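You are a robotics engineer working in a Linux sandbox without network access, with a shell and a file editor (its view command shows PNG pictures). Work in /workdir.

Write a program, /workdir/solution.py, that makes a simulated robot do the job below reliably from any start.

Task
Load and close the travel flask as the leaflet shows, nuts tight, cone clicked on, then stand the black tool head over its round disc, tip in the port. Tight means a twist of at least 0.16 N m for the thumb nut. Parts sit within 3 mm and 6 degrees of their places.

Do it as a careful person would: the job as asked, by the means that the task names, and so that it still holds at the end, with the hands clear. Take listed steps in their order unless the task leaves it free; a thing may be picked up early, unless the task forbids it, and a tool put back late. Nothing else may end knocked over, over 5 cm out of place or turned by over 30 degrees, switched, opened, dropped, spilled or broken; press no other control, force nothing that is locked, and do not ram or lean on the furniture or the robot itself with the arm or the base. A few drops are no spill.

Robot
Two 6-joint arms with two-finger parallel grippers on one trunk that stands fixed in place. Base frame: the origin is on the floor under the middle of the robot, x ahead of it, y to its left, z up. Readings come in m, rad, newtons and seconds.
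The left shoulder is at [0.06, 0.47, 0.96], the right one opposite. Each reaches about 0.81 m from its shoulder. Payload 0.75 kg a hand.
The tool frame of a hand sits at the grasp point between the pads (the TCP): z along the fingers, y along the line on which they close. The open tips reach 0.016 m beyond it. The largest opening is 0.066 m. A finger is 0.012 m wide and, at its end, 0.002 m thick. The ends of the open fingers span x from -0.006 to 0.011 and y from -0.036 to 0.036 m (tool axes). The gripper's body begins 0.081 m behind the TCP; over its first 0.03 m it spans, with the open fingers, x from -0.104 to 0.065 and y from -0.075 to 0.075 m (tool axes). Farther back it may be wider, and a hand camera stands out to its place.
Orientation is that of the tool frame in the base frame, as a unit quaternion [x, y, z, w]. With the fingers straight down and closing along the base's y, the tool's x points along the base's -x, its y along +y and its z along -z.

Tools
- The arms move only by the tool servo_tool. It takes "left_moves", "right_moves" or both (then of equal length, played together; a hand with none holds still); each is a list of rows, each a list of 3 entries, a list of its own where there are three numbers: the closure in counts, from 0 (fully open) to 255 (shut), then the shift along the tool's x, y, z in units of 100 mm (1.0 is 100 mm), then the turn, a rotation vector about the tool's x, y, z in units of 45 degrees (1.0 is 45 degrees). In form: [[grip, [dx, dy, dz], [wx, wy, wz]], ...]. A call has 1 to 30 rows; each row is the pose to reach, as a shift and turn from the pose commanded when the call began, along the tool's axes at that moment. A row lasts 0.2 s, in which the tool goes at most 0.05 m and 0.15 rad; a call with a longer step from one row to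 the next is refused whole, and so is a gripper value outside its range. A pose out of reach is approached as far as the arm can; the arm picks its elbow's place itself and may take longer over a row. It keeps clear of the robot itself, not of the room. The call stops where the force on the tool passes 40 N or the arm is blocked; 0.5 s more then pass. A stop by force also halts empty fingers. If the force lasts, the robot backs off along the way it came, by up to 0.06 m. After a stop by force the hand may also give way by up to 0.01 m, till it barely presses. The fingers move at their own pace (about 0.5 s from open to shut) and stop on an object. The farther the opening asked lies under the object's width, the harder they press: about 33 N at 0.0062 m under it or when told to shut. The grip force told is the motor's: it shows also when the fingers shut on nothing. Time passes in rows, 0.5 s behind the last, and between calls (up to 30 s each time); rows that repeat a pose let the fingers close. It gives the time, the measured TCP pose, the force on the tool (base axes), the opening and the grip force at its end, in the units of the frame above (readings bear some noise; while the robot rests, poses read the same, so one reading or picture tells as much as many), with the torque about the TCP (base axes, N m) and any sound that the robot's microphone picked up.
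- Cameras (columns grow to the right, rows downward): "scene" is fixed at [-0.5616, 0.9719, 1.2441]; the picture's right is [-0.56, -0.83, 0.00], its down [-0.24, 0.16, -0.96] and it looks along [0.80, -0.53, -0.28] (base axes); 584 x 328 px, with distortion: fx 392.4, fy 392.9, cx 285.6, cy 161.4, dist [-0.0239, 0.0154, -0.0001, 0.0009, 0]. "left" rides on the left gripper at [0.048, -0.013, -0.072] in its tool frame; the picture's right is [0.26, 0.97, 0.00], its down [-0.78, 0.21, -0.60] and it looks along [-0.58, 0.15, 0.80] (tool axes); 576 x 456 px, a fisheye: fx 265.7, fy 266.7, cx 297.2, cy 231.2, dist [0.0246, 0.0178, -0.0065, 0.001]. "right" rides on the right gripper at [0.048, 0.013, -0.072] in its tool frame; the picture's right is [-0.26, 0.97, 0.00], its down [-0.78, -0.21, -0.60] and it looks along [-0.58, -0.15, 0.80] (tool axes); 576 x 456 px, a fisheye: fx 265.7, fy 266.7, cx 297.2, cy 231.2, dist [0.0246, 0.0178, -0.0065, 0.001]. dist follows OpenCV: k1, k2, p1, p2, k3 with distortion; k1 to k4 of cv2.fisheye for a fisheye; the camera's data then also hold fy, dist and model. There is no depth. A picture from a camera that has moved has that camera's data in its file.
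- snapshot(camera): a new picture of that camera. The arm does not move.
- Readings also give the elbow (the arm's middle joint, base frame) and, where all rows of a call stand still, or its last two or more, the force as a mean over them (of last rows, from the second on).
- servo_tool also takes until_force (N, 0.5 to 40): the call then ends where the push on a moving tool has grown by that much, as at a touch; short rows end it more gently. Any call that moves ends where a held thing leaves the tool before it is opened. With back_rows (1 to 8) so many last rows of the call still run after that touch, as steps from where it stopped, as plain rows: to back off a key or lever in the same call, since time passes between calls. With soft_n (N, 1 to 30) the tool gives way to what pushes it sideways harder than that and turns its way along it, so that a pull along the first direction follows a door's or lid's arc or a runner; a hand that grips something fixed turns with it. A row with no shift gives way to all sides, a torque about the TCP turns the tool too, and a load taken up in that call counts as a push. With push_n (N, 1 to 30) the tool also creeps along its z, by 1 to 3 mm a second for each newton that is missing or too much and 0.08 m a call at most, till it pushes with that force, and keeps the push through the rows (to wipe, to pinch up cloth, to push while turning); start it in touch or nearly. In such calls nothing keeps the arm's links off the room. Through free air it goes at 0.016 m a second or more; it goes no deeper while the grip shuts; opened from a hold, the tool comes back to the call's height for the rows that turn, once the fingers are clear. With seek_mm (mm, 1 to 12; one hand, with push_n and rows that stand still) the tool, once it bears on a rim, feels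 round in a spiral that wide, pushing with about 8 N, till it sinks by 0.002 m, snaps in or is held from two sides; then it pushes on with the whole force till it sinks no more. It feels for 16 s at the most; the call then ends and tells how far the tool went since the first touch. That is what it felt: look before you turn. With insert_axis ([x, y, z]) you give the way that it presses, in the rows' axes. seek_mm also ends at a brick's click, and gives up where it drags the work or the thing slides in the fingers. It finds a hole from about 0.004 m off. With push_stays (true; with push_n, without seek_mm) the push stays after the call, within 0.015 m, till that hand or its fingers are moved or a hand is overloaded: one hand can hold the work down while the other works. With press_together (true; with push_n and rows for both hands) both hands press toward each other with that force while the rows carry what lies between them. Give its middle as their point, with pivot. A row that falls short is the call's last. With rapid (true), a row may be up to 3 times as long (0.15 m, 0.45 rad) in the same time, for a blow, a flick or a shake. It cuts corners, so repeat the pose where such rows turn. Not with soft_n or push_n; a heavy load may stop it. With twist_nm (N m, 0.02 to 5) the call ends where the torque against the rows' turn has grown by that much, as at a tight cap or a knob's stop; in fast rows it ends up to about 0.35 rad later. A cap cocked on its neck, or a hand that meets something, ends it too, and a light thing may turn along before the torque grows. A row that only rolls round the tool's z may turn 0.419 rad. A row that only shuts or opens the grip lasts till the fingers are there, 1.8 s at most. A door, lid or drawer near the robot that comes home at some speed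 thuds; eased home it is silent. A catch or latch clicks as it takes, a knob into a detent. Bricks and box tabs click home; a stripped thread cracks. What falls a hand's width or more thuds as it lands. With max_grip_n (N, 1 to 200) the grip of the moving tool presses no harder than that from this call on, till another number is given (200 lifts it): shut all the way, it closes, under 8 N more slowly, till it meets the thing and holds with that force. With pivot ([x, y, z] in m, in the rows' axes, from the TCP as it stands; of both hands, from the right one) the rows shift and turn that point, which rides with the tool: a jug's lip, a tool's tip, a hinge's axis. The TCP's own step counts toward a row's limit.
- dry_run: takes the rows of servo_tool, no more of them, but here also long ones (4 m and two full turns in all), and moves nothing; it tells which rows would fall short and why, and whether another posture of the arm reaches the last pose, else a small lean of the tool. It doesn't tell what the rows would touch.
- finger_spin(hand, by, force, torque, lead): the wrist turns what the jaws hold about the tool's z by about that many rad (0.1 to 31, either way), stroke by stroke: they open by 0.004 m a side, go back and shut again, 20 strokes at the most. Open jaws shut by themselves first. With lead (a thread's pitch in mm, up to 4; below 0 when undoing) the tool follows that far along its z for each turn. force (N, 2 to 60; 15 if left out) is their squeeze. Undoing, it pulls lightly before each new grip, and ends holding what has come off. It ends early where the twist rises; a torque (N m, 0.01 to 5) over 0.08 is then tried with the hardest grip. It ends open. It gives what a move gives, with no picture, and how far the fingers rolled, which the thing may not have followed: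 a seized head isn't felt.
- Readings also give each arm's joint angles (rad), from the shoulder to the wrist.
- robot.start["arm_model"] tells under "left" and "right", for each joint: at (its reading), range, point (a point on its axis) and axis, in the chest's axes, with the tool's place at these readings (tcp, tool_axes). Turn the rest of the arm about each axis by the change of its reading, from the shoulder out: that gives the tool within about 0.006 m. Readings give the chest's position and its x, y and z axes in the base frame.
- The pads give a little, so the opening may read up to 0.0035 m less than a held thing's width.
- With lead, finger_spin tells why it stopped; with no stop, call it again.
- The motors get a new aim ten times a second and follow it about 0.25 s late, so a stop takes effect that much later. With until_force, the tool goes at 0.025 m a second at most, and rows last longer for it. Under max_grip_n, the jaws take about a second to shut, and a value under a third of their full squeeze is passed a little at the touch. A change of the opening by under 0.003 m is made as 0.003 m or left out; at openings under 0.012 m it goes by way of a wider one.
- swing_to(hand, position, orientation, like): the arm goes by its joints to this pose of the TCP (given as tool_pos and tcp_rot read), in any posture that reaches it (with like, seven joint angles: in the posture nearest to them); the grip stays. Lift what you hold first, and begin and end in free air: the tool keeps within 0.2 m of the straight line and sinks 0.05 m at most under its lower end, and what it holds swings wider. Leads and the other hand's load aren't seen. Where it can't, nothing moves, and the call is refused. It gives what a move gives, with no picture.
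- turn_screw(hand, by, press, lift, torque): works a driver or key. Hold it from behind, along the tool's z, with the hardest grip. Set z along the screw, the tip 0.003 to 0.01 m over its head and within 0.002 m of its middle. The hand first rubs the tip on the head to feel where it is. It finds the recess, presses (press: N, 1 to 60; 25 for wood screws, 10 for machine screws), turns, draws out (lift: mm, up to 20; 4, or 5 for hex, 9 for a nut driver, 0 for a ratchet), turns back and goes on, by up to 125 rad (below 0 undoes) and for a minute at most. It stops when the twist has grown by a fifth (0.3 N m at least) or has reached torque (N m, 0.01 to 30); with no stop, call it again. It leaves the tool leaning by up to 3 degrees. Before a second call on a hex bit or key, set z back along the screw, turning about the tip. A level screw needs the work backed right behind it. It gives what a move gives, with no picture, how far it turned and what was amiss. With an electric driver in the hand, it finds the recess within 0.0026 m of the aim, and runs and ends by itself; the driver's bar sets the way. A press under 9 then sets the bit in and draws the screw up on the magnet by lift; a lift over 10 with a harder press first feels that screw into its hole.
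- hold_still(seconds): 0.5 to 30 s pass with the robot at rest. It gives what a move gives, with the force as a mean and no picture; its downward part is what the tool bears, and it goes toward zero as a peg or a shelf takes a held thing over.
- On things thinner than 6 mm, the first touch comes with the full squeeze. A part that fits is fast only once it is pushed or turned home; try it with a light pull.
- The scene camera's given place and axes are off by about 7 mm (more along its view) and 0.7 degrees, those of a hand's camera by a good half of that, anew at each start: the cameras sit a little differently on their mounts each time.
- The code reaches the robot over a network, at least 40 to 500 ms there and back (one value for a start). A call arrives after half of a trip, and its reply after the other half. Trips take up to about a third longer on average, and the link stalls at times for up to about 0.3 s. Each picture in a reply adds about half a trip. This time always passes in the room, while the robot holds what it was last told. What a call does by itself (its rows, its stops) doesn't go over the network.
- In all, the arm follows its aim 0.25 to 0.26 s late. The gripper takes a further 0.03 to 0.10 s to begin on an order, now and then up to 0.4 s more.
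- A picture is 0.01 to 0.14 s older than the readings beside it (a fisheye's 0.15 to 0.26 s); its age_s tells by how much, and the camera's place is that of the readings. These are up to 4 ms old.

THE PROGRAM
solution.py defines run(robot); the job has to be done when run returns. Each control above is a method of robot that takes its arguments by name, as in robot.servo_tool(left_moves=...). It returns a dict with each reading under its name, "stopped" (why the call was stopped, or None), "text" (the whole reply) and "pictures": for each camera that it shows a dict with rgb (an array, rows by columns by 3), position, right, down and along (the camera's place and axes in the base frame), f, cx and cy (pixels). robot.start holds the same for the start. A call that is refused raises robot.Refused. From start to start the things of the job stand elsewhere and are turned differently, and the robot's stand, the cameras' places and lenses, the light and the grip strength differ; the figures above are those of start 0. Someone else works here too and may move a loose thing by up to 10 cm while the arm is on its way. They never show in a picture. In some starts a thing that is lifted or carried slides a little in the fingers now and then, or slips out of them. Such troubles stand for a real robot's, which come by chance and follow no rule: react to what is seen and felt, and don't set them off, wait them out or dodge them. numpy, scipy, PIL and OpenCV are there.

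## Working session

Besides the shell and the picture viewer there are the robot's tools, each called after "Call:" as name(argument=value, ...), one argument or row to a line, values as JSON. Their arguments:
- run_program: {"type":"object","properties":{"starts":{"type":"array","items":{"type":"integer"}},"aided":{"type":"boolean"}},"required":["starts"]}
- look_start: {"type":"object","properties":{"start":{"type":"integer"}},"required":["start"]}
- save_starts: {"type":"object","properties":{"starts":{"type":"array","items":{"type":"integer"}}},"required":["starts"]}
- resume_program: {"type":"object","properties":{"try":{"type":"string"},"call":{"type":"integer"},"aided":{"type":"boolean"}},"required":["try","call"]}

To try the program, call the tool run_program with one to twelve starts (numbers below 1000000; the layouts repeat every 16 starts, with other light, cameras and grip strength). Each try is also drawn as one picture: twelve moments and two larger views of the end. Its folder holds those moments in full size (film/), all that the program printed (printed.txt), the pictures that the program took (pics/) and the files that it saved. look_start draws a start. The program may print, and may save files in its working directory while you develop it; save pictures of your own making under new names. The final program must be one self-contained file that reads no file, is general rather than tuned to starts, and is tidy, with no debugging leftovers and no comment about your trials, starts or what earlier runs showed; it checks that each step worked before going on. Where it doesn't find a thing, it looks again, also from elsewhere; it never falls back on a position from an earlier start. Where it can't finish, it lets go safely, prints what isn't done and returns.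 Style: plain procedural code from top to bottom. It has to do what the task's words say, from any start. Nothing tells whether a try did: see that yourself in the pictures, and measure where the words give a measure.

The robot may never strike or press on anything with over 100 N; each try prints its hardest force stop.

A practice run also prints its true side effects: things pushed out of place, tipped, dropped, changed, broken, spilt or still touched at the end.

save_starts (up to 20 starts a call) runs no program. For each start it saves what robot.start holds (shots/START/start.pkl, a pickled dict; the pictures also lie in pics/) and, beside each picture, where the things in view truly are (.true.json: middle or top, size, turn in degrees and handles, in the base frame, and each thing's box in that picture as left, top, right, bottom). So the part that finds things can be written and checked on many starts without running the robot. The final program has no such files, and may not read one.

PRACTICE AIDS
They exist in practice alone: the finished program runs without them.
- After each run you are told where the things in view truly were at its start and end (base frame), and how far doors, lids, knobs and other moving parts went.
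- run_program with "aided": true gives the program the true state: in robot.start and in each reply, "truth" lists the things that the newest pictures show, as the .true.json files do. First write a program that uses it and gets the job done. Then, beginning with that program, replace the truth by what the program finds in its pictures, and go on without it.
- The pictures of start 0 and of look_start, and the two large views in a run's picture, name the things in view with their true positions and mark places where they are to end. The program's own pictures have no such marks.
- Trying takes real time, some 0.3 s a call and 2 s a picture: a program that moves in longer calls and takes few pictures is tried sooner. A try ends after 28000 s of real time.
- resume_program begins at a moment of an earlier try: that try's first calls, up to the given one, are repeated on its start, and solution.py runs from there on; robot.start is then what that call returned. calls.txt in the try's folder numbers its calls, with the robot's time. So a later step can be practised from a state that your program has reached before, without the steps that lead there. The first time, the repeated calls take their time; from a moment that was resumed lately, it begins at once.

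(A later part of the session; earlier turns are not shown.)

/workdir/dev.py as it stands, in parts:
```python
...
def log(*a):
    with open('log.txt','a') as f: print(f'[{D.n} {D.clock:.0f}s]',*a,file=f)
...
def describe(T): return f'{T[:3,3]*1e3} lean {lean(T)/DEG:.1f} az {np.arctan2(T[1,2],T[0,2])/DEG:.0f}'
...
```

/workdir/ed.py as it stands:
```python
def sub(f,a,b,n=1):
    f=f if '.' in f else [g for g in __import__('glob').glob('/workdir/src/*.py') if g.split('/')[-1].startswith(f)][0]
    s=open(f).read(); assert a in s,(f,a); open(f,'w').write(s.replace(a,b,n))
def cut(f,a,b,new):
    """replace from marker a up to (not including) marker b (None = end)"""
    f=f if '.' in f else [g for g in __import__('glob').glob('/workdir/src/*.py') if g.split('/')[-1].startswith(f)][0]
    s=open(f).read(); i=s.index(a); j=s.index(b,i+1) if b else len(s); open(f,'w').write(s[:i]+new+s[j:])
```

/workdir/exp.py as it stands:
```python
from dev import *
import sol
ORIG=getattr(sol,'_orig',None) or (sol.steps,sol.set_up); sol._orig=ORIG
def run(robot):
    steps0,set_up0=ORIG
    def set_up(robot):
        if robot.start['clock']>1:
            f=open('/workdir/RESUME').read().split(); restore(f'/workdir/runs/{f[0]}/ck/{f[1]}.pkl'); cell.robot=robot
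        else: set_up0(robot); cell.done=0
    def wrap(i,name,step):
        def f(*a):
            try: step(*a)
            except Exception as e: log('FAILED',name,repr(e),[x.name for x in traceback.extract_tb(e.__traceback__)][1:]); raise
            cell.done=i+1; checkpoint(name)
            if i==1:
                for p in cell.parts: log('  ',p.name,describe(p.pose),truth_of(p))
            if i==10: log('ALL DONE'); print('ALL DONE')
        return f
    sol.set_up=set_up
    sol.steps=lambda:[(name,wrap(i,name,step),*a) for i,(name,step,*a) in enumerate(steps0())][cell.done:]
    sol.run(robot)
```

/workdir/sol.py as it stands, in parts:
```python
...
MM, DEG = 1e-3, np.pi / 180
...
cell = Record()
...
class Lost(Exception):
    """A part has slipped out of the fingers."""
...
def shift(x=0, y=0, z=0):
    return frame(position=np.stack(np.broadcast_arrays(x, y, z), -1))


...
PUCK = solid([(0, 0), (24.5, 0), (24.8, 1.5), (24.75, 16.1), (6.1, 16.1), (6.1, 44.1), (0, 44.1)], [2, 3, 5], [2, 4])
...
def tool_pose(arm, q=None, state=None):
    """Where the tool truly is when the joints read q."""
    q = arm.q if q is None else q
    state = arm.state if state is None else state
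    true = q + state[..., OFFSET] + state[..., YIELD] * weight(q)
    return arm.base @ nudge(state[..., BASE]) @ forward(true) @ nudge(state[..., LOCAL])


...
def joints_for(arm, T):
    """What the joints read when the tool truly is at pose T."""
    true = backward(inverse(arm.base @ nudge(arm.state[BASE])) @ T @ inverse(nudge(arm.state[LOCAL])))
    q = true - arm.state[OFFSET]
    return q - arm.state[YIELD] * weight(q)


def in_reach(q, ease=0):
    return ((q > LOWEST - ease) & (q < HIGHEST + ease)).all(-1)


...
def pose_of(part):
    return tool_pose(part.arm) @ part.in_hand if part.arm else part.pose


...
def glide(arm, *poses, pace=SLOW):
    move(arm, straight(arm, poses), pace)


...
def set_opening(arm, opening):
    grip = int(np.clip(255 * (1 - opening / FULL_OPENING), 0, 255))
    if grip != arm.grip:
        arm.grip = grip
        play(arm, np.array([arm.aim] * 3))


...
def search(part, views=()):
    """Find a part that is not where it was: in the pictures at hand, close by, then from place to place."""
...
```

```bash
cd /workdir && cat > e7.py <<'EOF'
from ed import *
sub('./exp.py','''    sol.set_up=set_up
    sol.steps=lambda:[(name,wrap(i,name,step),*a) for i,(name,step,*a) in enumerate(steps0())][cell.done:]
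''','''    sol.set_up=set_up
    import re
    m=re.search(r'start(\\d+)',os.getcwd()); num=int(m.group(1)) if m else 0; mode=num//10000; log('cwd',os.getcwd())
    keep={1:(0,1,2,3,4),2:(0,1,5,6,7,8,9)}.get(mode,range(11))
    sol.steps=lambda:[(name,wrap(i,name,step),*a) for i,(name,step,*a) in enumerate(steps0()) if i in keep and i>=cell.done]
    insert0=sol.__dict__.setdefault('_insert',sol.insert); screw0=sol.__dict__.setdefault('_screw',sol.screw_down); rng=np.random.default_rng(num); dropped=set()
    def insert(part,place,depth):
        if mode in(1,2) and part.name not in dropped:
            dropped.add(part.name); arm=part.arm; T=tool_pose(arm)
            if part.shape is PUCK: d=np.r_[(cell.flask-pose_of(part))[:2,3]+rng.uniform(-35,35,2)*MM+[0,-0.01],rng.uniform(5,40)*MM]
            else: d=np.r_[rng.uniform(-15,15)*MM,rng.uniform(-25,5)*MM,rng.uniform(0,15)*MM]
            if in_reach(joints_for(arm,shift(*d)@T)): glide(arm,shift(z=d[2])@T,shift(*d)@T)
            log('TESTDROP',part.name,describe(pose_of(part))); set_opening(arm,part.shape.opening)
            raise Lost('test')
        return insert0(part,place,depth)
    sol.insert=insert
''')
EOF
python3 e7.py; ls runs | tail -3; ls runs/030_start88 | head; cat S
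```

```text
030_start93
030_start94
030_start95
calls.txt
ck
film
film.png
lk
log.txt
moves.pkl
pics
printed.txt
solution.py
#!/bin/bash
# summary of runs: S run-prefix...
for r in "$@"; do for d in runs/$r*; do echo "## $d"; grep -E 'checkpoint|plan|search|SLID|sought|!|Error|Trouble|weak|DONE|stroke|FAILED|LOST|route|arrived|drag|FLASK' $d/log.txt | grep -v -e 'torque grew' -e 'None | stops so' | sed -e 's/  */ /g' -e 's/\[ /[/g' -e 's/^\[\([0-9]*\) [0-9]*s\]/\1/' -e 's/== checkpoint [0-9]*/==/' -e 's/ last / /' | cut -c1-${W:-130}; done; done
```

```bash
cd /workdir && cp solution.py solution_dev.py && cat > solution.py <<'EOF'
import os,sys
def run(robot): print(os.getcwd(), sys.argv, [k for k in robot.start if 'left' not in k and 'right' not in k])
EOF
```

```text
(no output)
```

Call:
run_program(
  starts=[0],
  aided=true,
)

```text
start 0: the program ran to its end; ended at 0 s after 0 calls; force stops 0; side effects: none; picture: runs/031_start0/film.png
truly, at the start (base frame, m): orange mini puck middle [0.44, -0.128, 0.83], turned -180.0 degrees; purple mini puck middle [0.51, -0.209, 0.828], turned 44.0 degrees; teal mini puck middle [0.337, -0.16, 0.83], turned -90.0 degrees; small ring lid middle [0.415, 0.405, 0.814], turned -90.0 degrees; small round disc middle [0.46, -0.005, 0.818], turned -90.0 degrees; tool head middle [0.605, -0.004, 0.825], turned 147.0 degrees; thumb nut middle [0.292, -0.094, 0.812], turned 88.0 degrees; thumb nut middle [0.498, -0.115, 0.815], turned -50.0 degrees; port cone middle [0.347, 0.025, 0.821], turned -90.0 degrees; travel flask middle [0.415, 0.18, 0.864], turned -90.0 degrees; flask board middle [0.415, 0.155, 0.808], turned -90.0 degrees; yellow cable tag middle [0.381, -0.548, 0.825], turned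 to 0.0 degrees (shut -70.0, open 70.0); small spot lamp middle [0.598, -0.515, 0.943], turned -90.0 degrees
truly, at the end (base frame, m): orange mini puck middle [0.44, -0.128, 0.83], turned -180.0 degrees; purple mini puck middle [0.51, -0.209, 0.828], turned 44.0 degrees; teal mini puck middle [0.337, -0.16, 0.83], turned -90.0 degrees; small ring lid middle [0.415, 0.405, 0.814], turned -90.0 degrees; small round disc middle [0.46, -0.005, 0.818], turned -90.0 degrees; tool head middle [0.605, -0.004, 0.825], turned 147.0 degrees; thumb nut middle [0.292, -0.094, 0.812], turned 88.0 degrees; thumb nut middle [0.498, -0.115, 0.815], turned -50.0 degrees; port cone middle [0.347, 0.025, 0.821], turned -90.0 degrees; travel flask middle [0.415, 0.18, 0.864], turned -90.0 degrees; flask board middle [0.415, 0.155, 0.808], turned -90.0 degrees; yellow cable tag middle [0.381, -0.548, 0.825], turned to 0.0 degrees (shut -70.0, open 70.0); small spot lamp middle [0.598, -0.515, 0.943], turned -90.0 degrees
truly, parts that move: yellow cable tag turns from -70 (shut) to 70 (open) degrees: 0 at the start, 0 to 0 on the way, 0 at the end
```

```bash
cd /workdir && cp solution_dev.py solution.py && rm -rf src_031 && cp -r src src_031
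```

```text
(no output)
```

Call:
run_program(
  starts=[10001,10002,10003,10004,10008,20000,20002,20007,20014],
  aided=true,
)

```text
start 10001: the program ran to its end; ended at 572 s after 246 calls; force stops 0; side effects: none; picture: runs/032_start10001/film.png
truly, at the start (base frame, m): orange mini puck middle [0.411, -0.291, 0.83], turned 126.0 degrees; purple mini puck middle [0.299, -0.312, 0.827], turned -100.0 degrees; teal mini puck middle [0.298, -0.202, 0.829], turned 102.0 degrees; small ring lid middle [0.415, 0.305, 0.814], turned -90.0 degrees; small round disc middle [0.46, -0.105, 0.818], turned -90.0 degrees; tool head middle [0.605, -0.104, 0.825], turned 147.0 degrees; thumb nut middle [0.31, -0.133, 0.815], turned 150.0 degrees; thumb nut middle [0.4, -0.214, 0.815], turned 115.0 degrees; port cone middle [0.347, -0.075, 0.821], turned -90.0 degrees; travel flask middle [0.415, 0.08, 0.864], turned -90.0 degrees; flask board middle [0.415, 0.055, 0.808], turned -90.0 degrees; x-ray lamp middle [0.564, -0.4, 0.885], turned -90.0 degrees; left shutter lamp middle [0.602, -0.323, 0.885], turned -90.0 degrees; right shutter lamp middle [0.549, -0.476, 0.885], turned -90.0 degrees; left mirror knob middle [0.69, -0.337, 1.039], turned to 0.0 degrees (shut -150.0, open 150.0)
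truly, at the end (base frame, m): orange mini puck middle [0.451, 0.08, 0.866], turned 161.0 degrees; purple mini puck middle [0.397, 0.111, 0.866], turned -140.0 degrees; teal mini puck middle [0.397, 0.048, 0.866], turned -11.0 degrees; small ring lid middle [0.415, 0.305, 0.814], turned -90.0 degrees; small round disc middle [0.453, -0.076, 0.818], turned -90.0 degrees; tool head middle [0.605, -0.104, 0.825], turned 147.0 degrees; thumb nut middle [0.31, -0.133, 0.815], turned 150.0 degrees; thumb nut middle [0.4, -0.214, 0.815], turned 115.0 degrees; port cone middle [0.347, -0.075, 0.821], turned -90.0 degrees; right shutter lamp middle [0.549, -0.476, 0.885], turned -90.0 degrees; x-ray lamp middle [0.564, -0.4, 0.885], turned -90.0 degrees; flask leaflet middle [0.425, 0.663, 0.933], turned -91.0 degrees; small spot lamp middle [0.598, -0.615, 0.943], turned -90.0 degrees; cream cable tag middle [0.368, -0.654, 0.834], turned to -0.0 degrees (shut -70.0, open 70.0); yellow cable tag middle [0.381, -0.648, 0.825], turned to 0.0 degrees (shut -70.0, open 70.0); right mirror knob middle [0.695, -0.553, 1.033], turned to 40.0 degrees (shut -150.0, open 150.0)
truly, parts that move: left mirror knob turns from -150 (shut) to 150 (open) degrees: 0 at the start, 0 to 0 on the way, 0 at the end; cream cable tag turns from -70 (shut) to 70 (open) degrees: -0 at the start, -0 to -0 on the way, -0 at the end; yellow cable tag turns from -70 (shut) to 70 (open) degrees: 0 at the start, 0 to 0 on the way, 0 at the end; right mirror knob turns from -150 (shut) to 150 (open) degrees: 40 at the start, 40 to 40 on the way, 40 at the end; x-ray off button slides from 0 (shut) to 3 (open) mm: -0 at the start, -0 to -0 on the way, -0 at the end; scan button slides from 0 (shut) to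 3 (open) mm: -0 at the start, -0 to -0 on the way, -0 at the end; right shutter button slides from 0 (shut) to 3 (open) mm: -0 at the start, -0 to -0 on the way, -0 at the end; voltage dial turns from 0 (shut) to 270 (open) degrees: 270 at the start, 270 to 270 on the way, 270 at the end

start 10002: the program ran to its end; ended at 539 s after 250 calls; force stops 0; side effects: none; picture: runs/032_start10002/film.png
truly, at the start (base frame, m): orange mini puck middle [0.515, -0.26, 0.83], turned -90.0 degrees; purple mini puck middle [0.582, -0.218, 0.83], turned 81.0 degrees; teal mini puck middle [0.406, -0.282, 0.83], turned 167.0 degrees; small ring lid middle [0.515, 0.305, 0.814], turned -90.0 degrees; small round disc middle [0.56, -0.105, 0.818], turned -90.0 degrees; tool head middle [0.705, -0.104, 0.825], turned 147.0 degrees; thumb nut middle [0.413, -0.157, 0.815], turned -52.0 degrees; thumb nut middle [0.467, -0.197, 0.815], turned -90.0 degrees; port cone middle [0.447, -0.075, 0.821], turned -90.0 degrees; travel flask middle [0.515, 0.08, 0.864], turned -90.0 degrees; flask board middle [0.515, 0.055, 0.808], turned -90.0 degrees
truly, at the end (base frame, m): orange mini puck middle [0.543, 0.1, 0.861], turned -35.0 degrees; purple mini puck middle [0.498, 0.11, 0.866], turned 128.0 degrees; teal mini puck middle [0.497, 0.048, 0.866], turned 123.0 degrees; small ring lid middle [0.515, 0.305, 0.814], turned -90.0 degrees; small round disc middle [0.56, -0.105, 0.818], turned -90.0 degrees; tool head middle [0.705, -0.104, 0.825], turned 147.0 degrees; thumb nut middle [0.413, -0.157, 0.815], turned -52.0 degrees; thumb nut middle [0.467, -0.197, 0.815], turned -90.0 degrees; port cone middle [0.447, -0.075, 0.821], turned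 -90.0 degrees; travel flask middle [0.515, 0.08, 0.864], turned -90.0 degrees; flask board middle [0.515, 0.055, 0.808], turned -90.0 degrees; white sample pin middle [0.69, 0.334, 0.831], turned -90.0 degrees; red sample pin middle [0.71, 0.319, 0.831], turned -90.0 degrees; yellow sample pin middle [0.698, 0.357, 0.831], turned -90.0 degrees; red sample puck middle [0.71, 0.34, 0.812], turned -90.0 degrees; blue sample pin middle [0.73, 0.334, 0.831], turned -90.0 degrees
truly, parts that move: x-ray off button slides from 0 (shut) to 3 (open) mm: -0 at the start, -0 to -0 on the way, -0 at the end; x-ray start button slides from 0 (shut) to 3 (open) mm: -0 at the start, -0 to -0 on the way, -0 at the end; left shutter button slides from 0 (shut) to 3 (open) mm: -0 at the start, -0 to -0 on the way, -0 at the end; right shutter button slides from 0 (shut) to 3 (open) mm: -0 at the start, -0 to -0 on the way, -0 at the end; left mirror knob turns from -150 (shut) to 150 (open) degrees: 0 at the start, 0 to 0 on the way, 0 at the end; scan button slides from 0 (shut) to 3 (open) mm: -0 at the start, -0 to -0 on the way, -0 at the end; voltage dial turns from 0 (shut) to 270 (open) degrees: 270 at the start, 270 to 270 on the way, 270 at the end; cream cable tag turns from -70 (shut) to 70 (open) degrees: -0 at the start, -0 to -0 on the way, -0 at the end
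*(t.astype(np.float32) for t in table), cv2.INTER_LINEAR)
cv2.error: OpenCV(4.12.0) /io/opencv/modules/imgproc/src/imgwarp.cpp:1703: error: (-215:Assertion failed) !_map1.empty() in function 'remap'

start 10003: the program ran to its end; ended at 653 s after 311 calls; force stops 0; side effects: none; picture: runs/032_start10003/film.png
truly, at the start (base frame, m): orange mini puck middle [0.415, -0.16, 0.83], turned -90.0 degrees; purple mini puck middle [0.537, -0.18, 0.828], turned -33.0 degrees; teal mini puck middle [0.337, -0.16, 0.83], turned -90.0 degrees; small ring lid middle [0.415, 0.405, 0.814], turned -90.0 degrees; small round disc middle [0.46, -0.005, 0.818], turned -90.0 degrees; tool head middle [0.605, -0.004, 0.825], turned 147.0 degrees; thumb nut middle [0.295, -0.057, 0.81], turned -112.0 degrees; thumb nut middle [0.412, -0.105, 0.815], turned 0.0 degrees; port cone middle [0.313, 0.034, 0.821], turned -95.0 degrees; travel flask middle [0.415, 0.18, 0.864], turned -90.0 degrees; x-ray lamp middle [0.564, -0.3, 0.885], turned -90.0 degrees; left shutter lamp middle [0.602, -0.223, 0.885], turned -90.0 degrees; right shutter lamp middle [0.549, -0.376, 0.885], turned -90.0 degrees; flask board middle [0.415, 0.155, 0.808], turned -90.0 degrees; left mirror knob middle [0.69, -0.238, 1.039], turned to 0.0 degrees (shut -150.0, open 150.0); small spot lamp middle [0.598, -0.516, 0.943], turned -90.0 degrees
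truly, at the end (base frame, m): orange mini puck middle [0.452, 0.161, 0.861], turned -146.0 degrees; purple mini puck middle [0.397, 0.211, 0.866], turned -128.0 degrees; teal mini puck middle [0.397, 0.149, 0.866], turned -138.0 degrees; small ring lid middle [0.415, 0.405, 0.814], turned -90.0 degrees; small round disc middle [0.442, 0.043, 0.818], turned -94.0 degrees; tool head middle [0.605, -0.004, 0.825], turned 147.0 degrees; thumb nut middle [0.295, -0.057, 0.81], turned -112.0 degrees; thumb nut middle [0.412, -0.105, 0.815], turned 0.0 degrees; port cone middle [0.313, 0.034, 0.821], turned -95.0 degrees; right shutter lamp middle [0.549, -0.376, 0.885], turned -90.0 degrees; cream cable tag middle [0.368, -0.554, 0.834], turned to -0.0 degrees (shut -70.0, open 70.0); small spot lamp middle [0.598, -0.516, 0.943], turned -90.0 degrees; yellow cable tag middle [0.381, -0.548, 0.825], turned to 0.0 degrees (shut -70.0, open 70.0); x-ray lamp middle [0.564, -0.3, 0.885], turned -90.0 degrees; right mirror knob middle [0.695, -0.454, 1.033], turned to 40.0 degrees (shut -150.0, open 150.0); flask leaflet middle [0.392, 0.744, 0.933], turned -90.0 degrees
truly, parts that move: left mirror knob turns from -150 (shut) to 150 (open) degrees: 0 at the start, 0 to 0 on the way, 0 at the end; cream cable tag turns from -70 (shut) to 70 (open) degrees: -0 at the start, -0 to -0 on the way, -0 at the end; yellow cable tag turns from -70 (shut) to 70 (open) degrees: 0 at the start, 0 to 0 on the way, 0 at the end; x-ray off button slides from 0 (shut) to 3 (open) mm: -0 at the start, -0 to -0 on the way, -0 at the end; right mirror knob turns from -150 (shut) to 150 (open) degrees: 40 at the start, 40 to 40 on the way, 40 at the end; scan button slides from 0 (shut)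 to 3 (open) mm: -0 at the start, -0 to -0 on the way, -0 at the end; right shutter button slides from 0 (shut) to 3 (open) mm: -0 at the start, -0 to -0 on the way, -0 at the end; left shutter button slides from 0 (shut) to 3 (open) mm: -0 at the start, -0 to -0 on the way, -0 at the end
Stopped: no hand can bring the orange puck to its place. Not done: load the orange puck.

start 10004: the program ran to its end; ended at 631 s after 289 calls; force stops 0; side effects: none; picture: runs/032_start10004/film.png
truly, at the start (base frame, m): orange mini puck middle [0.465, -0.21, 0.83], turned -90.0 degrees; purple mini puck middle [0.536, -0.221, 0.83], turned -77.0 degrees; teal mini puck middle [0.377, -0.265, 0.827], turned 93.0 degrees; small ring lid middle [0.465, 0.355, 0.814], turned -90.0 degrees; small round disc middle [0.51, -0.055, 0.818], turned -90.0 degrees; tool head middle [0.655, -0.054, 0.825], turned 147.0 degrees; thumb nut middle [0.357, -0.201, 0.815], turned 156.0 degrees; thumb nut middle [0.538, -0.147, 0.815], turned -142.0 degrees; port cone middle [0.377, -0.016, 0.821], turned 17.0 degrees; travel flask middle [0.465, 0.13, 0.864], turned -90.0 degrees; flask board middle [0.465, 0.105, 0.808], turned -90.0 degrees; x-ray lamp middle [0.614, -0.35, 0.885], turned -90.0 degrees; left shutter lamp middle [0.652, -0.273, 0.885], turned -90.0 degrees; right shutter lamp middle [0.599, -0.426, 0.885], turned -90.0 degrees; left mirror knob middle [0.74, -0.287, 1.039], turned to 0.0 degrees (shut -150.0, open 150.0); cream cable tag middle [0.418, -0.604, 0.834], turned to -0.0 degrees (shut -70.0, open 70.0)
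truly, at the end (base frame, m): orange mini puck middle [0.501, 0.131, 0.866], turned -36.0 degrees; purple mini puck middle [0.446, 0.161, 0.866], turned 46.0 degrees; teal mini puck middle [0.447, 0.099, 0.866], turned 166.0 degrees; small ring lid middle [0.465, 0.355, 0.814], turned -90.0 degrees; small round disc middle [0.51, -0.055, 0.818], turned -90.0 degrees; tool head middle [0.655, -0.054, 0.825], turned 147.0 degrees; thumb nut middle [0.357, -0.201, 0.815], turned 156.0 degrees; thumb nut middle [0.538, -0.147, 0.815], turned -142.0 degrees; port cone middle [0.377, -0.016, 0.821], turned 17.0 degrees; cream cable tag middle [0.418, -0.604, 0.834], turned to -0.0 degrees (shut -70.0, open 70.0); right shutter lamp middle [0.599, -0.426, 0.885], turned -90.0 degrees; yellow cable tag middle [0.431, -0.598, 0.825], turned to 0.0 degrees (shut -70.0, open 70.0); flask leaflet middle [0.489, 0.694, 0.933], turned -90.0 degrees; x-ray lamp middle [0.614, -0.35, 0.885], turned -90.0 degrees; small spot lamp middle [0.648, -0.565, 0.943], turned -90.0 degrees; right mirror knob middle [0.745, -0.503, 1.033], turned to 40.0 degrees (shut -150.0, open 150.0)
truly, parts that move: left mirror knob turns from -150 (shut) to 150 (open) degrees: 0 at the start, 0 to 0 on the way, 0 at the end; cream cable tag turns from -70 (shut) to 70 (open) degrees: -0 at the start, -0 to -0 on the way, -0 at the end; yellow cable tag turns from -70 (shut) to 70 (open) degrees: 0 at the start, 0 to 0 on the way, 0 at the end; right mirror knob turns from -150 (shut) to 150 (open) degrees: 40 at the start, 40 to 40 on the way, 40 at the end; x-ray off button slides from 0 (shut) to 3 (open) mm: -0 at the start, -0 to -0 on the way, -0 at the end; x-ray start button slides from 0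 (shut) to 3 (open) mm: -0 at the start, -0 to -0 on the way, -0 at the end; scan button slides from 0 (shut) to 3 (open) mm: -0 at the start, -0 to -0 on the way, -0 at the end; right shutter button slides from 0 (shut) to 3 (open) mm: -0 at the start, -0 to -0 on the way, -0 at the end

start 10008: the program ran to its end; ended at 493 s after 232 calls; force stops 0; side effects: none; picture: runs/032_start10008/film.png
truly, at the start (base frame, m): orange mini puck middle [0.472, -0.211, 0.828], turned -9.0 degrees; purple mini puck middle [0.569, -0.115, 0.83], turned 79.0 degrees; teal mini puck middle [0.382, -0.197, 0.83], turned 150.0 degrees; small ring lid middle [0.465, 0.405, 0.814], turned -90.0 degrees; small round disc middle [0.51, -0.005, 0.818], turned -90.0 degrees; tool head middle [0.655, -0.004, 0.825], turned 147.0 degrees; thumb nut middle [0.347, -0.058, 0.81], turned 134.0 degrees; thumb nut middle [0.502, -0.086, 0.815], turned 180.0 degrees; port cone middle [0.397, 0.025, 0.821], turned -90.0 degrees; travel flask middle [0.465, 0.18, 0.864], turned -90.0 degrees; flask board middle [0.465, 0.155, 0.808], turned -90.0 degrees; x-ray lamp middle [0.614, -0.3, 0.885], turned -90.0 degrees; left shutter lamp middle [0.652, -0.223, 0.885], turned -90.0 degrees; right shutter lamp middle [0.599, -0.376, 0.885], turned -90.0 degrees; left mirror knob middle [0.74, -0.237, 1.039], turned to 0.0 degrees (shut -150.0, open 150.0)
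truly, at the end (base frame, m): orange mini puck middle [0.501, 0.181, 0.866], turned 82.0 degrees; purple mini puck middle [0.446, 0.211, 0.866], turned -145.0 degrees; teal mini puck middle [0.447, 0.149, 0.866], turned 15.0 degrees; small ring lid middle [0.465, 0.405, 0.814], turned -90.0 degrees; small round disc middle [0.51, -0.005, 0.818], turned -90.0 degrees; tool head middle [0.655, -0.004, 0.825], turned 147.0 degrees; thumb nut middle [0.347, -0.058, 0.81], turned 134.0 degrees; thumb nut middle [0.502, -0.086, 0.815], turned 180.0 degrees; port cone middle [0.397, 0.025, 0.821], turned -90.0 degrees; right shutter lamp middle [0.599, -0.376, 0.885], turned -90.0 degrees; small spot lamp middle [0.648, -0.515, 0.943], turned -90.0 degrees; x-ray lamp middle [0.614, -0.3, 0.885], turned -90.0 degrees; right mirror knob middle [0.745, -0.453, 1.033], turned to 40.0 degrees (shut -150.0, open 150.0); flask leaflet middle [0.473, 0.767, 0.933], turned -86.0 degrees; travel flask middle [0.465, 0.18, 0.864], turned -90.0 degrees
truly, parts that move: left mirror knob turns from -150 (shut) to 150 (open) degrees: 0 at the start, 0 to 0 on the way, 0 at the end; cream cable tag turns from -70 (shut) to 70 (open) degrees: -0 at the start, -0 to -0 on the way, -0 at the end; right mirror knob turns from -150 (shut) to 150 (open) degrees: 40 at the start, 40 to 40 on the way, 40 at the end; x-ray off button slides from 0 (shut) to 3 (open) mm: -0 at the start, -0 to -0 on the way, -0 at the end; x-ray start button slides from 0 (shut) to 3 (open) mm: -0 at the start, -0 to -0 on the way, -0 at the end; scan button slides from 0 (shut) to 3 (open) mm: -0 at the start, -0 to -0 on the way, -0 at the end; right shutter button slides from 0 (shut) to 3 (open) mm: -0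 at the start, -0 to -0 on the way, -0 at the end; yellow cable tag turns from -70 (shut) to 70 (open) degrees: 0 at the start, 0 to 0 on the way, 0 at the end

start 20000: the program ran to its end; ended at 1409 s after 684 calls; force stops 0; side effects: none; picture: runs/032_start20000/film.png
truly, at the start (base frame, m): orange mini puck middle [0.44, -0.128, 0.83], turned -180.0 degrees; purple mini puck middle [0.51, -0.209, 0.828], turned 44.0 degrees; teal mini puck middle [0.337, -0.16, 0.83], turned -90.0 degrees; small ring lid middle [0.415, 0.405, 0.814], turned -90.0 degrees; small round disc middle [0.46, -0.005, 0.818], turned -90.0 degrees; tool head middle [0.605, -0.004, 0.825], turned 147.0 degrees; thumb nut middle [0.292, -0.094, 0.812], turned 88.0 degrees; thumb nut middle [0.498, -0.115, 0.815], turned -51.0 degrees; port cone middle [0.347, 0.025, 0.821], turned -90.0 degrees; travel flask middle [0.415, 0.18, 0.864], turned -90.0 degrees; flask board middle [0.415, 0.155, 0.808], turned -90.0 degrees; x-ray lamp middle [0.564, -0.3, 0.885], turned -90.0 degrees; left shutter lamp middle [0.602, -0.223, 0.885], turned -90.0 degrees; right shutter lamp middle [0.549, -0.376, 0.885], turned -90.0 degrees; left mirror knob middle [0.69, -0.238, 1.039], turned to 0.0 degrees (shut -150.0, open 150.0)
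truly, at the end (base frame, m): orange mini puck middle [0.44, -0.128, 0.83], turned -180.0 degrees; purple mini puck middle [0.51, -0.211, 0.828], turned 43.0 degrees; teal mini puck middle [0.337, -0.16, 0.83], turned -90.0 degrees; small ring lid middle [0.409, 0.182, 0.902], turned -91.0 degrees; small round disc middle [0.408, 0.182, 0.912], turned 11.0 degrees; tool head middle [0.605, -0.004, 0.825], turned 147.0 degrees; thumb nut middle [0.41, 0.265, 0.915], turned 174.0 degrees; port cone middle [0.408, 0.182, 0.924], turned -93.0 degrees; right shutter lamp middle [0.549, -0.376, 0.885], turned -90.0 degrees; small spot lamp middle [0.598, -0.516, 0.943], turned -90.0 degrees; x-ray lamp middle [0.564, -0.3, 0.885], turned -90.0 degrees; right mirror knob middle [0.695, -0.454, 1.033], turned to 40.0 degrees (shut -150.0, open 150.0); flask leaflet middle [0.434, 0.759, 0.933], turned -91.0 degrees; white sample pin middle [0.59, 0.433, 0.831], turned -90.0 degrees; yellow sample pin middle [0.598, 0.457, 0.831], turned -90.0 degrees; travel flask middle [0.408, 0.182, 0.864], turned -91.0 degrees
truly, parts that move: left mirror knob turns from -150 (shut) to 150 (open) degrees: 0 at the start, 0 to 0 on the way, 0 at the end; cream cable tag turns from -70 (shut) to 70 (open) degrees: -0 at the start, -0 to -0 on the way, -0 at the end; yellow cable tag turns from -70 (shut) to 70 (open) degrees: 0 at the start, 0 to 0 on the way, 0 at the end; scan button slides from 0 (shut) to 3 (open) mm: -0 at the start, -0 to -0 on the way, -0 at the end; right shutter button slides from 0 (shut) to 3 (open) mm: -0 at the start, -0 to -0 on the way, -0 at the end; x-ray start button slides from 0 (shut) to 3 (open) mm: -0 at the start, -0 to -0 on the way, -0 at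 the end; left shutter button slides from 0 (shut) to 3 (open) mm: -0 at the start, -0 to -0 on the way, -0 at the end; voltage dial turns from 0 (shut) to 270 (open) degrees: 270 at the start, 270 to 270 on the way, 270 at the end

start 20002: the program ran to its end; ended at 739 s after 319 calls; force stops 0; side effects: none; picture: runs/032_start20002/film.png
truly, at the start (base frame, m): orange mini puck middle [0.515, -0.26, 0.83], turned -90.0 degrees; purple mini puck middle [0.582, -0.218, 0.83], turned 81.0 degrees; teal mini puck middle [0.406, -0.282, 0.83], turned 167.0 degrees; small ring lid middle [0.515, 0.305, 0.814], turned -90.0 degrees; small round disc middle [0.56, -0.105, 0.818], turned -90.0 degrees; tool head middle [0.705, -0.104, 0.825], turned 147.0 degrees; thumb nut middle [0.413, -0.157, 0.815], turned -52.0 degrees; thumb nut middle [0.467, -0.197, 0.815], turned -90.0 degrees; port cone middle [0.447, -0.075, 0.821], turned -90.0 degrees; travel flask middle [0.515, 0.08, 0.864], turned -90.0 degrees; flask board middle [0.515, 0.055, 0.808], turned -90.0 degrees
truly, at the end (base frame, m): orange mini puck middle [0.515, -0.195, 0.83], turned -90.0 degrees; purple mini puck middle [0.582, -0.218, 0.83], turned 81.0 degrees; teal mini puck middle [0.406, -0.282, 0.83], turned 167.0 degrees; small ring lid middle [0.513, 0.083, 0.902], turned 93.0 degrees; small round disc middle [0.56, -0.105, 0.818], turned -90.0 degrees; tool head middle [0.705, -0.104, 0.825], turned 147.0 degrees; thumb nut middle [0.413, -0.157, 0.815], turned -52.0 degrees; thumb nut middle [0.509, 0.166, 0.915], turned 114.0 degrees; port cone middle [0.447, -0.075, 0.821], turned -90.0 degrees; flask leaflet middle [0.532, 0.642, 0.933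], turned -94.0 degrees; right shutter lamp middle [0.649, -0.476, 0.885], turned -90.0 degrees; cream cable tag middle [0.468, -0.654, 0.834], turned to -0.0 degrees (shut -70.0, open 70.0); yellow cable tag middle [0.481, -0.648, 0.825], turned to 0.0 degrees (shut -70.0, open 70.0); x-ray lamp middle [0.663, -0.4, 0.885], turned -90.0 degrees; small spot lamp middle [0.698, -0.616, 0.943], turned -90.0 degrees
truly, parts that move: x-ray off button slides from 0 (shut) to 3 (open) mm: -0 at the start, -0 to -0 on the way, -0 at the end; x-ray start button slides from 0 (shut) to 3 (open) mm: -0 at the start, -0 to -0 on the way, -0 at the end; left shutter button slides from 0 (shut) to 3 (open) mm: -0 at the start, -0 to -0 on the way, -0 at the end; right shutter button slides from 0 (shut) to 3 (open) mm: -0 at the start, -0 to -0 on the way, -0 at the end; left mirror knob turns from -150 (shut) to 150 (open) degrees: 0 at the start, 0 to 0 on the way, 0 at the end; scan button slides from 0 (shut) to 3 (open) mm: -0 at the start, -0 to -0 on the way, -0 at the end; voltage dial turns from 0 (shut) to 270 (open) degrees: 270 at the start, 270 to 270 on the way, 270 at the end; cream cable tag turns from -70 (shut) to 70 (open) degrees: -0 at the start, -0 to -0 on the way, -0 at the end
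Stopped: the second nut could not be gripped. Not done: tighten the second nut, lay the disc in, click the cone on.

start 20007: the program ran to its end; ended at 565 s after 272 calls; force stops 0; side effects: none; picture: runs/032_start20007/film.png
truly, at the start (base frame, m): orange mini puck middle [0.483, -0.315, 0.827], turned 117.0 degrees; purple mini puck middle [0.564, -0.264, 0.83], turned -180.0 degrees; teal mini puck middle [0.367, -0.267, 0.83], turned 30.0 degrees; small ring lid middle [0.465, 0.305, 0.814], turned -90.0 degrees; small round disc middle [0.517, -0.134, 0.818], turned -160.0 degrees; tool head middle [0.655, -0.104, 0.825], turned 147.0 degrees; thumb nut middle [0.393, -0.145, 0.815], turned -90.0 degrees; thumb nut middle [0.372, -0.194, 0.815], turned 52.0 degrees; port cone middle [0.397, -0.075, 0.821], turned -90.0 degrees; x-ray lamp middle [0.614, -0.4, 0.885], turned -90.0 degrees; right shutter lamp middle [0.599, -0.476, 0.885], turned -90.0 degrees; left shutter lamp middle [0.652, -0.323, 0.885], turned -90.0 degrees; travel flask middle [0.465, 0.08, 0.864], turned -90.0 degrees; flask board middle [0.465, 0.055, 0.808], turned -90.0 degrees; left mirror knob middle [0.74, -0.337, 1.039], turned to 0.0 degrees (shut -150.0, open 150.0); small spot lamp middle [0.648, -0.615, 0.943], turned -90.0 degrees
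truly, at the end (base frame, m): orange mini puck middle [0.483, -0.316, 0.827], turned 117.0 degrees; purple mini puck middle [0.564, -0.264, 0.83], turned 180.0 degrees; teal mini puck middle [0.367, -0.267, 0.83], turned 30.0 degrees; small ring lid middle [0.465, 0.08, 0.902], turned 90.0 degrees; small round disc middle [0.517, -0.134, 0.818], turned -160.0 degrees; tool head middle [0.655, -0.104, 0.825], turned 147.0 degrees; thumb nut middle [0.414, -0.141, 0.815], turned 4.0 degrees; thumb nut middle [0.464, 0.163, 0.915], turned -52.0 degrees; port cone middle [0.397, -0.075, 0.821], turned -90.0 degrees; flask leaflet middle [0.46, 0.653, 0.933], turned -91.0 degrees; right shutter lamp middle [0.599, -0.476, 0.885], turned -90.0 degrees; x-ray lamp middle [0.614, -0.4, 0.885], turned -90.0 degrees; cream cable tag middle [0.418, -0.654, 0.834], turned to -0.0 degrees (shut -70.0, open 70.0); yellow cable tag middle [0.431, -0.648, 0.825], turned to 0.0 degrees (shut -70.0, open 70.0); small spot lamp middle [0.648, -0.615, 0.943], turned -90.0 degrees; left shutter lamp middle [0.652, -0.323, 0.885], turned -90.0 degrees
truly, parts that move: left mirror knob turns from -150 (shut) to 150 (open) degrees: 0 at the start, 0 to 0 on the way, 0 at the end; cream cable tag turns from -70 (shut) to 70 (open) degrees: -0 at the start, -0 to -0 on the way, -0 at the end; yellow cable tag turns from -70 (shut) to 70 (open) degrees: 0 at the start, 0 to 0 on the way, 0 at the end; x-ray off button slides from 0 (shut) to 3 (open) mm: -0 at the start, -0 to -0 on the way, -0 at the end; x-ray start button slides from 0 (shut) to 3 (open) mm: -0 at the start, -0 to -0 on the way, -0 at the end; left shutter button slides from 0 (shut) to 3 (open) mm: -0 at the start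, -0 to -0 on the way, -0 at the end; scan button slides from 0 (shut) to 3 (open) mm: -0 at the start, -0 to -0 on the way, -0 at the end; right shutter button slides from 0 (shut) to 3 (open) mm: -0 at the start, -0 to -0 on the way, -0 at the end
Stopped: no hand can bring the second nut to its place. Not done: tighten the second nut, lay the disc in, click the cone on.

start 20014: the program ran to its end; ended at 663 s after 275 calls; force stops 0; side effects: none; picture: runs/032_start20014/film.png
truly, at the start (base frame, m): orange mini puck middle [0.465, -0.16, 0.83], turned -90.0 degrees; purple mini puck middle [0.55, -0.196, 0.83], turned -4.0 degrees; teal mini puck middle [0.376, -0.209, 0.828], turned 26.0 degrees; small ring lid middle [0.465, 0.405, 0.814], turned -90.0 degrees; small round disc middle [0.513, -0.048, 0.818], turned 7.0 degrees; tool head middle [0.655, -0.004, 0.825], turned 147.0 degrees; thumb nut middle [0.346, -0.034, 0.811], turned 60.0 degrees; thumb nut middle [0.417, -0.067, 0.815], turned 22.0 degrees; port cone middle [0.397, 0.025, 0.821], turned -90.0 degrees; travel flask middle [0.465, 0.18, 0.864], turned -90.0 degrees; flask board middle [0.465, 0.155, 0.808], turned -90.0 degrees; x-ray lamp middle [0.614, -0.3, 0.885], turned -90.0 degrees; left shutter lamp middle [0.652, -0.223, 0.885], turned -90.0 degrees; right shutter lamp middle [0.599, -0.376, 0.885], turned -90.0 degrees; left mirror knob middle [0.74, -0.237, 1.039], turned to 0.0 degrees (shut -150.0, open 150.0)
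truly, at the end (base frame, m): orange mini puck middle [0.465, -0.16, 0.83], turned -90.0 degrees; purple mini puck middle [0.55, -0.196, 0.83], turned -4.0 degrees; teal mini puck middle [0.376, -0.209, 0.828], turned 26.0 degrees; small ring lid middle [0.465, 0.18, 0.902], turned -90.0 degrees; small round disc middle [0.513, -0.048, 0.818], turned 7.0 degrees; tool head middle [0.655, -0.004, 0.825], turned 147.0 degrees; thumb nut middle [0.346, -0.034, 0.811], turned 60.0 degrees; thumb nut middle [0.413, -0.07, 0.82], turned -172.0 degrees; port cone middle [0.397, 0.025, 0.821], turned -90.0 degrees; yellow cable tag middle [0.431, -0.548, 0.825], turned to 0.0 degrees (shut -70.0, open 70.0); right shutter lamp middle [0.599, -0.376, 0.885], turned -90.0 degrees; small spot lamp middle [0.648, -0.515, 0.943], turned -90.0 degrees; x-ray lamp middle [0.614, -0.3, 0.885], turned -90.0 degrees; flask leaflet middle [0.464, 0.758, 0.933], turned -85.0 degrees; right mirror knob middle [0.745, -0.453, 1.033], turned to 40.0 degrees (shut -150.0, open 150.0); travel flask middle [0.465, 0.18, 0.864], turned -90.0 degrees
truly, parts that move: left mirror knob turns from -150 (shut) to 150 (open) degrees: 0 at the start, 0 to 0 on the way, 0 at the end; cream cable tag turns from -70 (shut) to 70 (open) degrees: -0 at the start, -0 to -0 on the way, -0 at the end; yellow cable tag turns from -70 (shut) to 70 (open) degrees: 0 at the start, 0 to 0 on the way, 0 at the end; right mirror knob turns from -150 (shut) to 150 (open) degrees: 40 at the start, 40 to 40 on the way, 40 at the end; x-ray off button slides from 0 (shut) to 3 (open) mm: -0 at the start, -0 to -0 on the way, -0 at the end; scan button slides from 0 (shut) to 3 (open) mm: -0 at the start, -0 to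 -0 on the way, -0 at the end; x-ray start button slides from 0 (shut) to 3 (open) mm: -0 at the start, -0 to -0 on the way, -0 at the end; table top drawer slides from 0 (shut) to 340 (open) mm: 0 at the start, 0 to 0 on the way, 0 at the end
Stopped: the first nut could not be gripped. Not done: tighten the first nut, tighten the second nut, lay the disc in, click the cone on.
```

```bash
cd /workdir && for s in 10001 10002 10003; do echo "## $s"; grep -E 'TESTDROP|search|plan|checkpoint|FAILED|Error|File' runs/032_start$s/log.txt | sed -e 's/  */ /g' | cut -c1-150 | awk '/find the parts/{f=1} f'; done
```

```text
## 10001
[36 68s] == checkpoint 36 find the parts
[36 68s] plan teal puck 1 last True to [-18. -31.2 36. ] 0 lean 7
[50 104s] search teal puck [-128.7 -279. -4.1] lean 14.6 az -175 sup 0.65 col 0.71 n 121
[55 113s] plan teal puck 1 last True to [-17.9 -30.1 36. ] 0 lean 5
[72 146s] TESTDROP teal puck [-16.8 -28.7 100.9] lean 0.7 az -153
[80 166s] search teal puck [-17.4 -29.8 35.4] lean 0.8 az -107 sup 0.62 col 0.68 n 232
[80 166s] == checkpoint 80 load the teal puck
[80 166s] plan purple puck 1 last True to [-17.9 32.2 36. ] 0 lean 16
[97 219s] TESTDROP purple puck [ -9.6 -22.4 113.6] lean 1.1 az -140
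[105 238s] search purple puck [-6.8 24.1 67.8] lean 123.3 az -38 sup 0.58 col 0.81 n 148
[105 238s] plan dislodge purple puck 0 0.52
[125 282s] plan purple puck 1 last False to [ -39. -256. 17.3] 45 lean 41
[130 305s] plan purple puck 1 last False to [ -39. -256. 17.3] 45 lean 38
[146 342s] search purple puck [ -49.3 -233.7 4.9] lean 9.5 az -30 sup 0.73 col 0.77 n 118
[151 352s] plan purple puck 1 last True to [-17.7 32.3 36. ] 0 lean 22
[182 420s] == checkpoint 182 load the purple puck
[182 420s] plan orange puck 1 last True to [36.3 1.1 36. ] 0 lean 31
[199 472s] TESTDROP orange puck [-31.9 26.2 126.6] lean 0.6 az -74
[209 498s] search orange puck [-37.5 15.7 54.1] lean 34.5 az -150 sup 0.68 col 0.72 n 112
[209 498s] plan orange puck 0 last True to [36.3 1.1 36. ] 0 lean 15
[216 515s] plan orange puck 0 last True to [36.3 1.1 36. ] 0 lean 17
[244 564s] == checkpoint 244 load the orange puck
## 10002
[37 67s] == checkpoint 37 find the parts
[37 67s] plan teal puck 1 last False to [-94.6 -95.1 0. ] 0 lean 8
[56 116s] plan teal puck 0 last True to [-17.7 -31. 36. ] 0 lean 16
[75 164s] TESTDROP teal puck [-18.6 -32.6 94.9] lean 0.9 az 22
[83 175s] search teal puck [-17.5 -31.8 34.8] lean 0.4 az 155 sup 0.76 col 0.56 n 214
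[83 175s] == checkpoint 83 load the teal puck
[83 175s] plan purple puck 1 last False to [-94.6 -95.1 0. ] 0 lean 9
[102 229s] plan purple puck 0 last True to [-17.5 31.3 36. ] 0 lean 16
[120 268s] TESTDROP purple puck [-16.9 30.1 95.7] lean 0.8 az -138
[129 284s] search purple puck [-18.4 33.8 38.5] lean 9.1 az -69 sup 0.62 col 0.63 n 245
[129 284s] plan purple puck 0 last True to [-17.5 31.3 36. ] 0 lean 4
[168 343s] == checkpoint 168 load the purple puck
[168 343s] plan orange puck 1 last False to [-94.6 -95.1 0. ] 0 lean 8
[187 392s] plan orange puck 0 last True to [36.4 -0. 36. ] 0 lean 24
[204 432s] TESTDROP orange puck [-10.5 -19. 127.5] lean 1.5 az 34
[212 446s] search orange puck [36.6 37.3 64.4] lean 121.1 az -115 sup 0.50 col 0.59 n 162
[212 446s] plan dislodge orange puck 0 2.16
[223 471s] plan dislodge orange puck 0 3.82
[233 486s] plan dislodge orange puck 0 2.17
[241 504s] search orange puck [31.9 29.3 52. ] lean 20.6 az 47 sup 0.37 col 0.39 n 227
[244 516s] search orange puck [36.2 37.3 65.1] lean 122.3 az -115 sup 0.51 col 0.33 n 270
[247 528s] search orange puck [31.9 29.1 52.2] lean 20.7 az 49 sup 0.35 col 0.45 n 339
[250 538s] FAILED load the orange puck error("OpenCV(4.12.0) /io/opencv/modules/imgproc/src/imgwarp.cpp:1703: error: (-215:Assertion failed) !_map1.em
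 File "/workdir/dev.py", line 91, in run
 File "/workdir/exp.py", line 35, in run
 File "/workdir/sol.py", line 2082, in run
 File "/workdir/exp.py", line 12, in f
 File "/workdir/sol.py", line 2014, in load_puck
 File "/workdir/sol.py", line 2004, in put_in
 File "/workdir/sol.py", line 1982, in try_to_put_in
 File "/workdir/sol.py", line 1786, in fetch
 File "/workdir/sol.py", line 1775, in dislodge
 File "/workdir/sol.py", line 1609, in take
 File "/workdir/sol.py", line 1593, in grasp
 File "/workdir/sol.py", line 1581, in reach_for
 search(part, [view])
 File "/workdir/sol.py", line 1437, in search
 File "/workdir/sol.py", line 1413, in spot
 File "/workdir/sol.py", line 813, in detect
 File "/workdir/sol.py", line 753, in best_fit
 File "/workdir/sol.py", line 753, in <genexpr>
 File "/workdir/sol.py", line 743, in fit_part
 File "/workdir/sol.py", line 536, in fit
 File "/workdir/sol.py", line 741, in edges
 File "/workdir/sol.py", line 473, in visible
 File "/workdir/sol.py", line 445, in sample
## 10003
[44 71s] == checkpoint 44 find the parts
[44 71s] plan teal puck 0 last True to [-18. -31.3 36. ] 0 lean 37
[65 137s] TESTDROP teal puck [ 13.4 7.1 137.2] lean 2.3 az 22
[73 148s] search teal puck [13.4 6. 42.7] lean 0.8 az 96 sup 0.72 col 0.74 n 210
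[73 148s] plan teal puck 0 last True to [-18. -31.3 36. ] 0 lean 1
[99 191s] == checkpoint 99 load the teal puck
[99 191s] plan purple puck 1 last False to [ -49.6 -185.1 0. ] 0 lean 28
[123 252s] plan purple puck 0 last True to [-17.8 31.1 36. ] 0 lean 0
[141 285s] search purple puck [ -54.7 -194. -1.5] lean 1.1 az 45 sup 0.71 col 0.76 n 123
[146 293s] plan purple puck 0 last True to [-17.6 31.1 36. ] 0 lean 1
[164 324s] TESTDROP purple puck [-17.1 -4.2 114.7] lean 1.0 az -48
[172 337s] search purple puck [25.2 7.9 63.2] lean 120.2 az 145 sup 0.54 col 0.48 n 175
[172 337s] plan dislodge purple puck 0 1.31
[192 384s] plan purple puck 1 last False to [ -61. -211. 17.3] 45 lean 38
[214 437s] plan purple puck 0 last True to [-17.6 31.1 36. ] 0 lean 15
[220 454s] search purple puck [ -63.6 -214.4 4.8] lean 11.8 az 48 sup 0.64 col 0.78 n 117
[220 454s] plan purple puck 0 last True to [-17.6 31.1 36. ] 0 lean 12
[246 498s] == checkpoint 246 load the purple puck
[246 498s] plan orange puck 1 last False to [ -49.6 -185.1 0. ] 0 lean 1
[267 545s] plan orange puck 0 last True to [36.4 -0.1 36. ] 0 lean 0
[284 582s] TESTDROP orange puck [ -9.3 -29.4 113. ] lean 0.8 az -23
[292 594s] search orange puck [ 32.8 -29.3 42.4] lean 9.7 az 137 sup 0.45 col 0.49 n 234
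[292 594s] plan orange puck 0 last True to [36.4 -0.1 36. ] 0 lean 10
[296 606s] plan orange puck 0 last True to [36.4 -0.1 36. ] 0 lean 9
[303 615s] search orange puck [ 35.9 -22.1 50.8] lean 31.1 az -141 sup 0.40 col 0.53 n 243
[306 625s] search orange puck [ 33.3 -27.8 46.8] lean 9.3 az 174 sup 0.38 col 0.47 n 360
[309 636s] search orange puck [ 26.4 -34.6 66.1] lean 124.7 az 55 sup 0.65 col 0.59 n 239
[309 636s] FAILED load the orange puck Trouble('no hand can bring the orange puck to its place') ['load_puck', 'put_in', 'try_to_put_in', 'fetch', 'di
```

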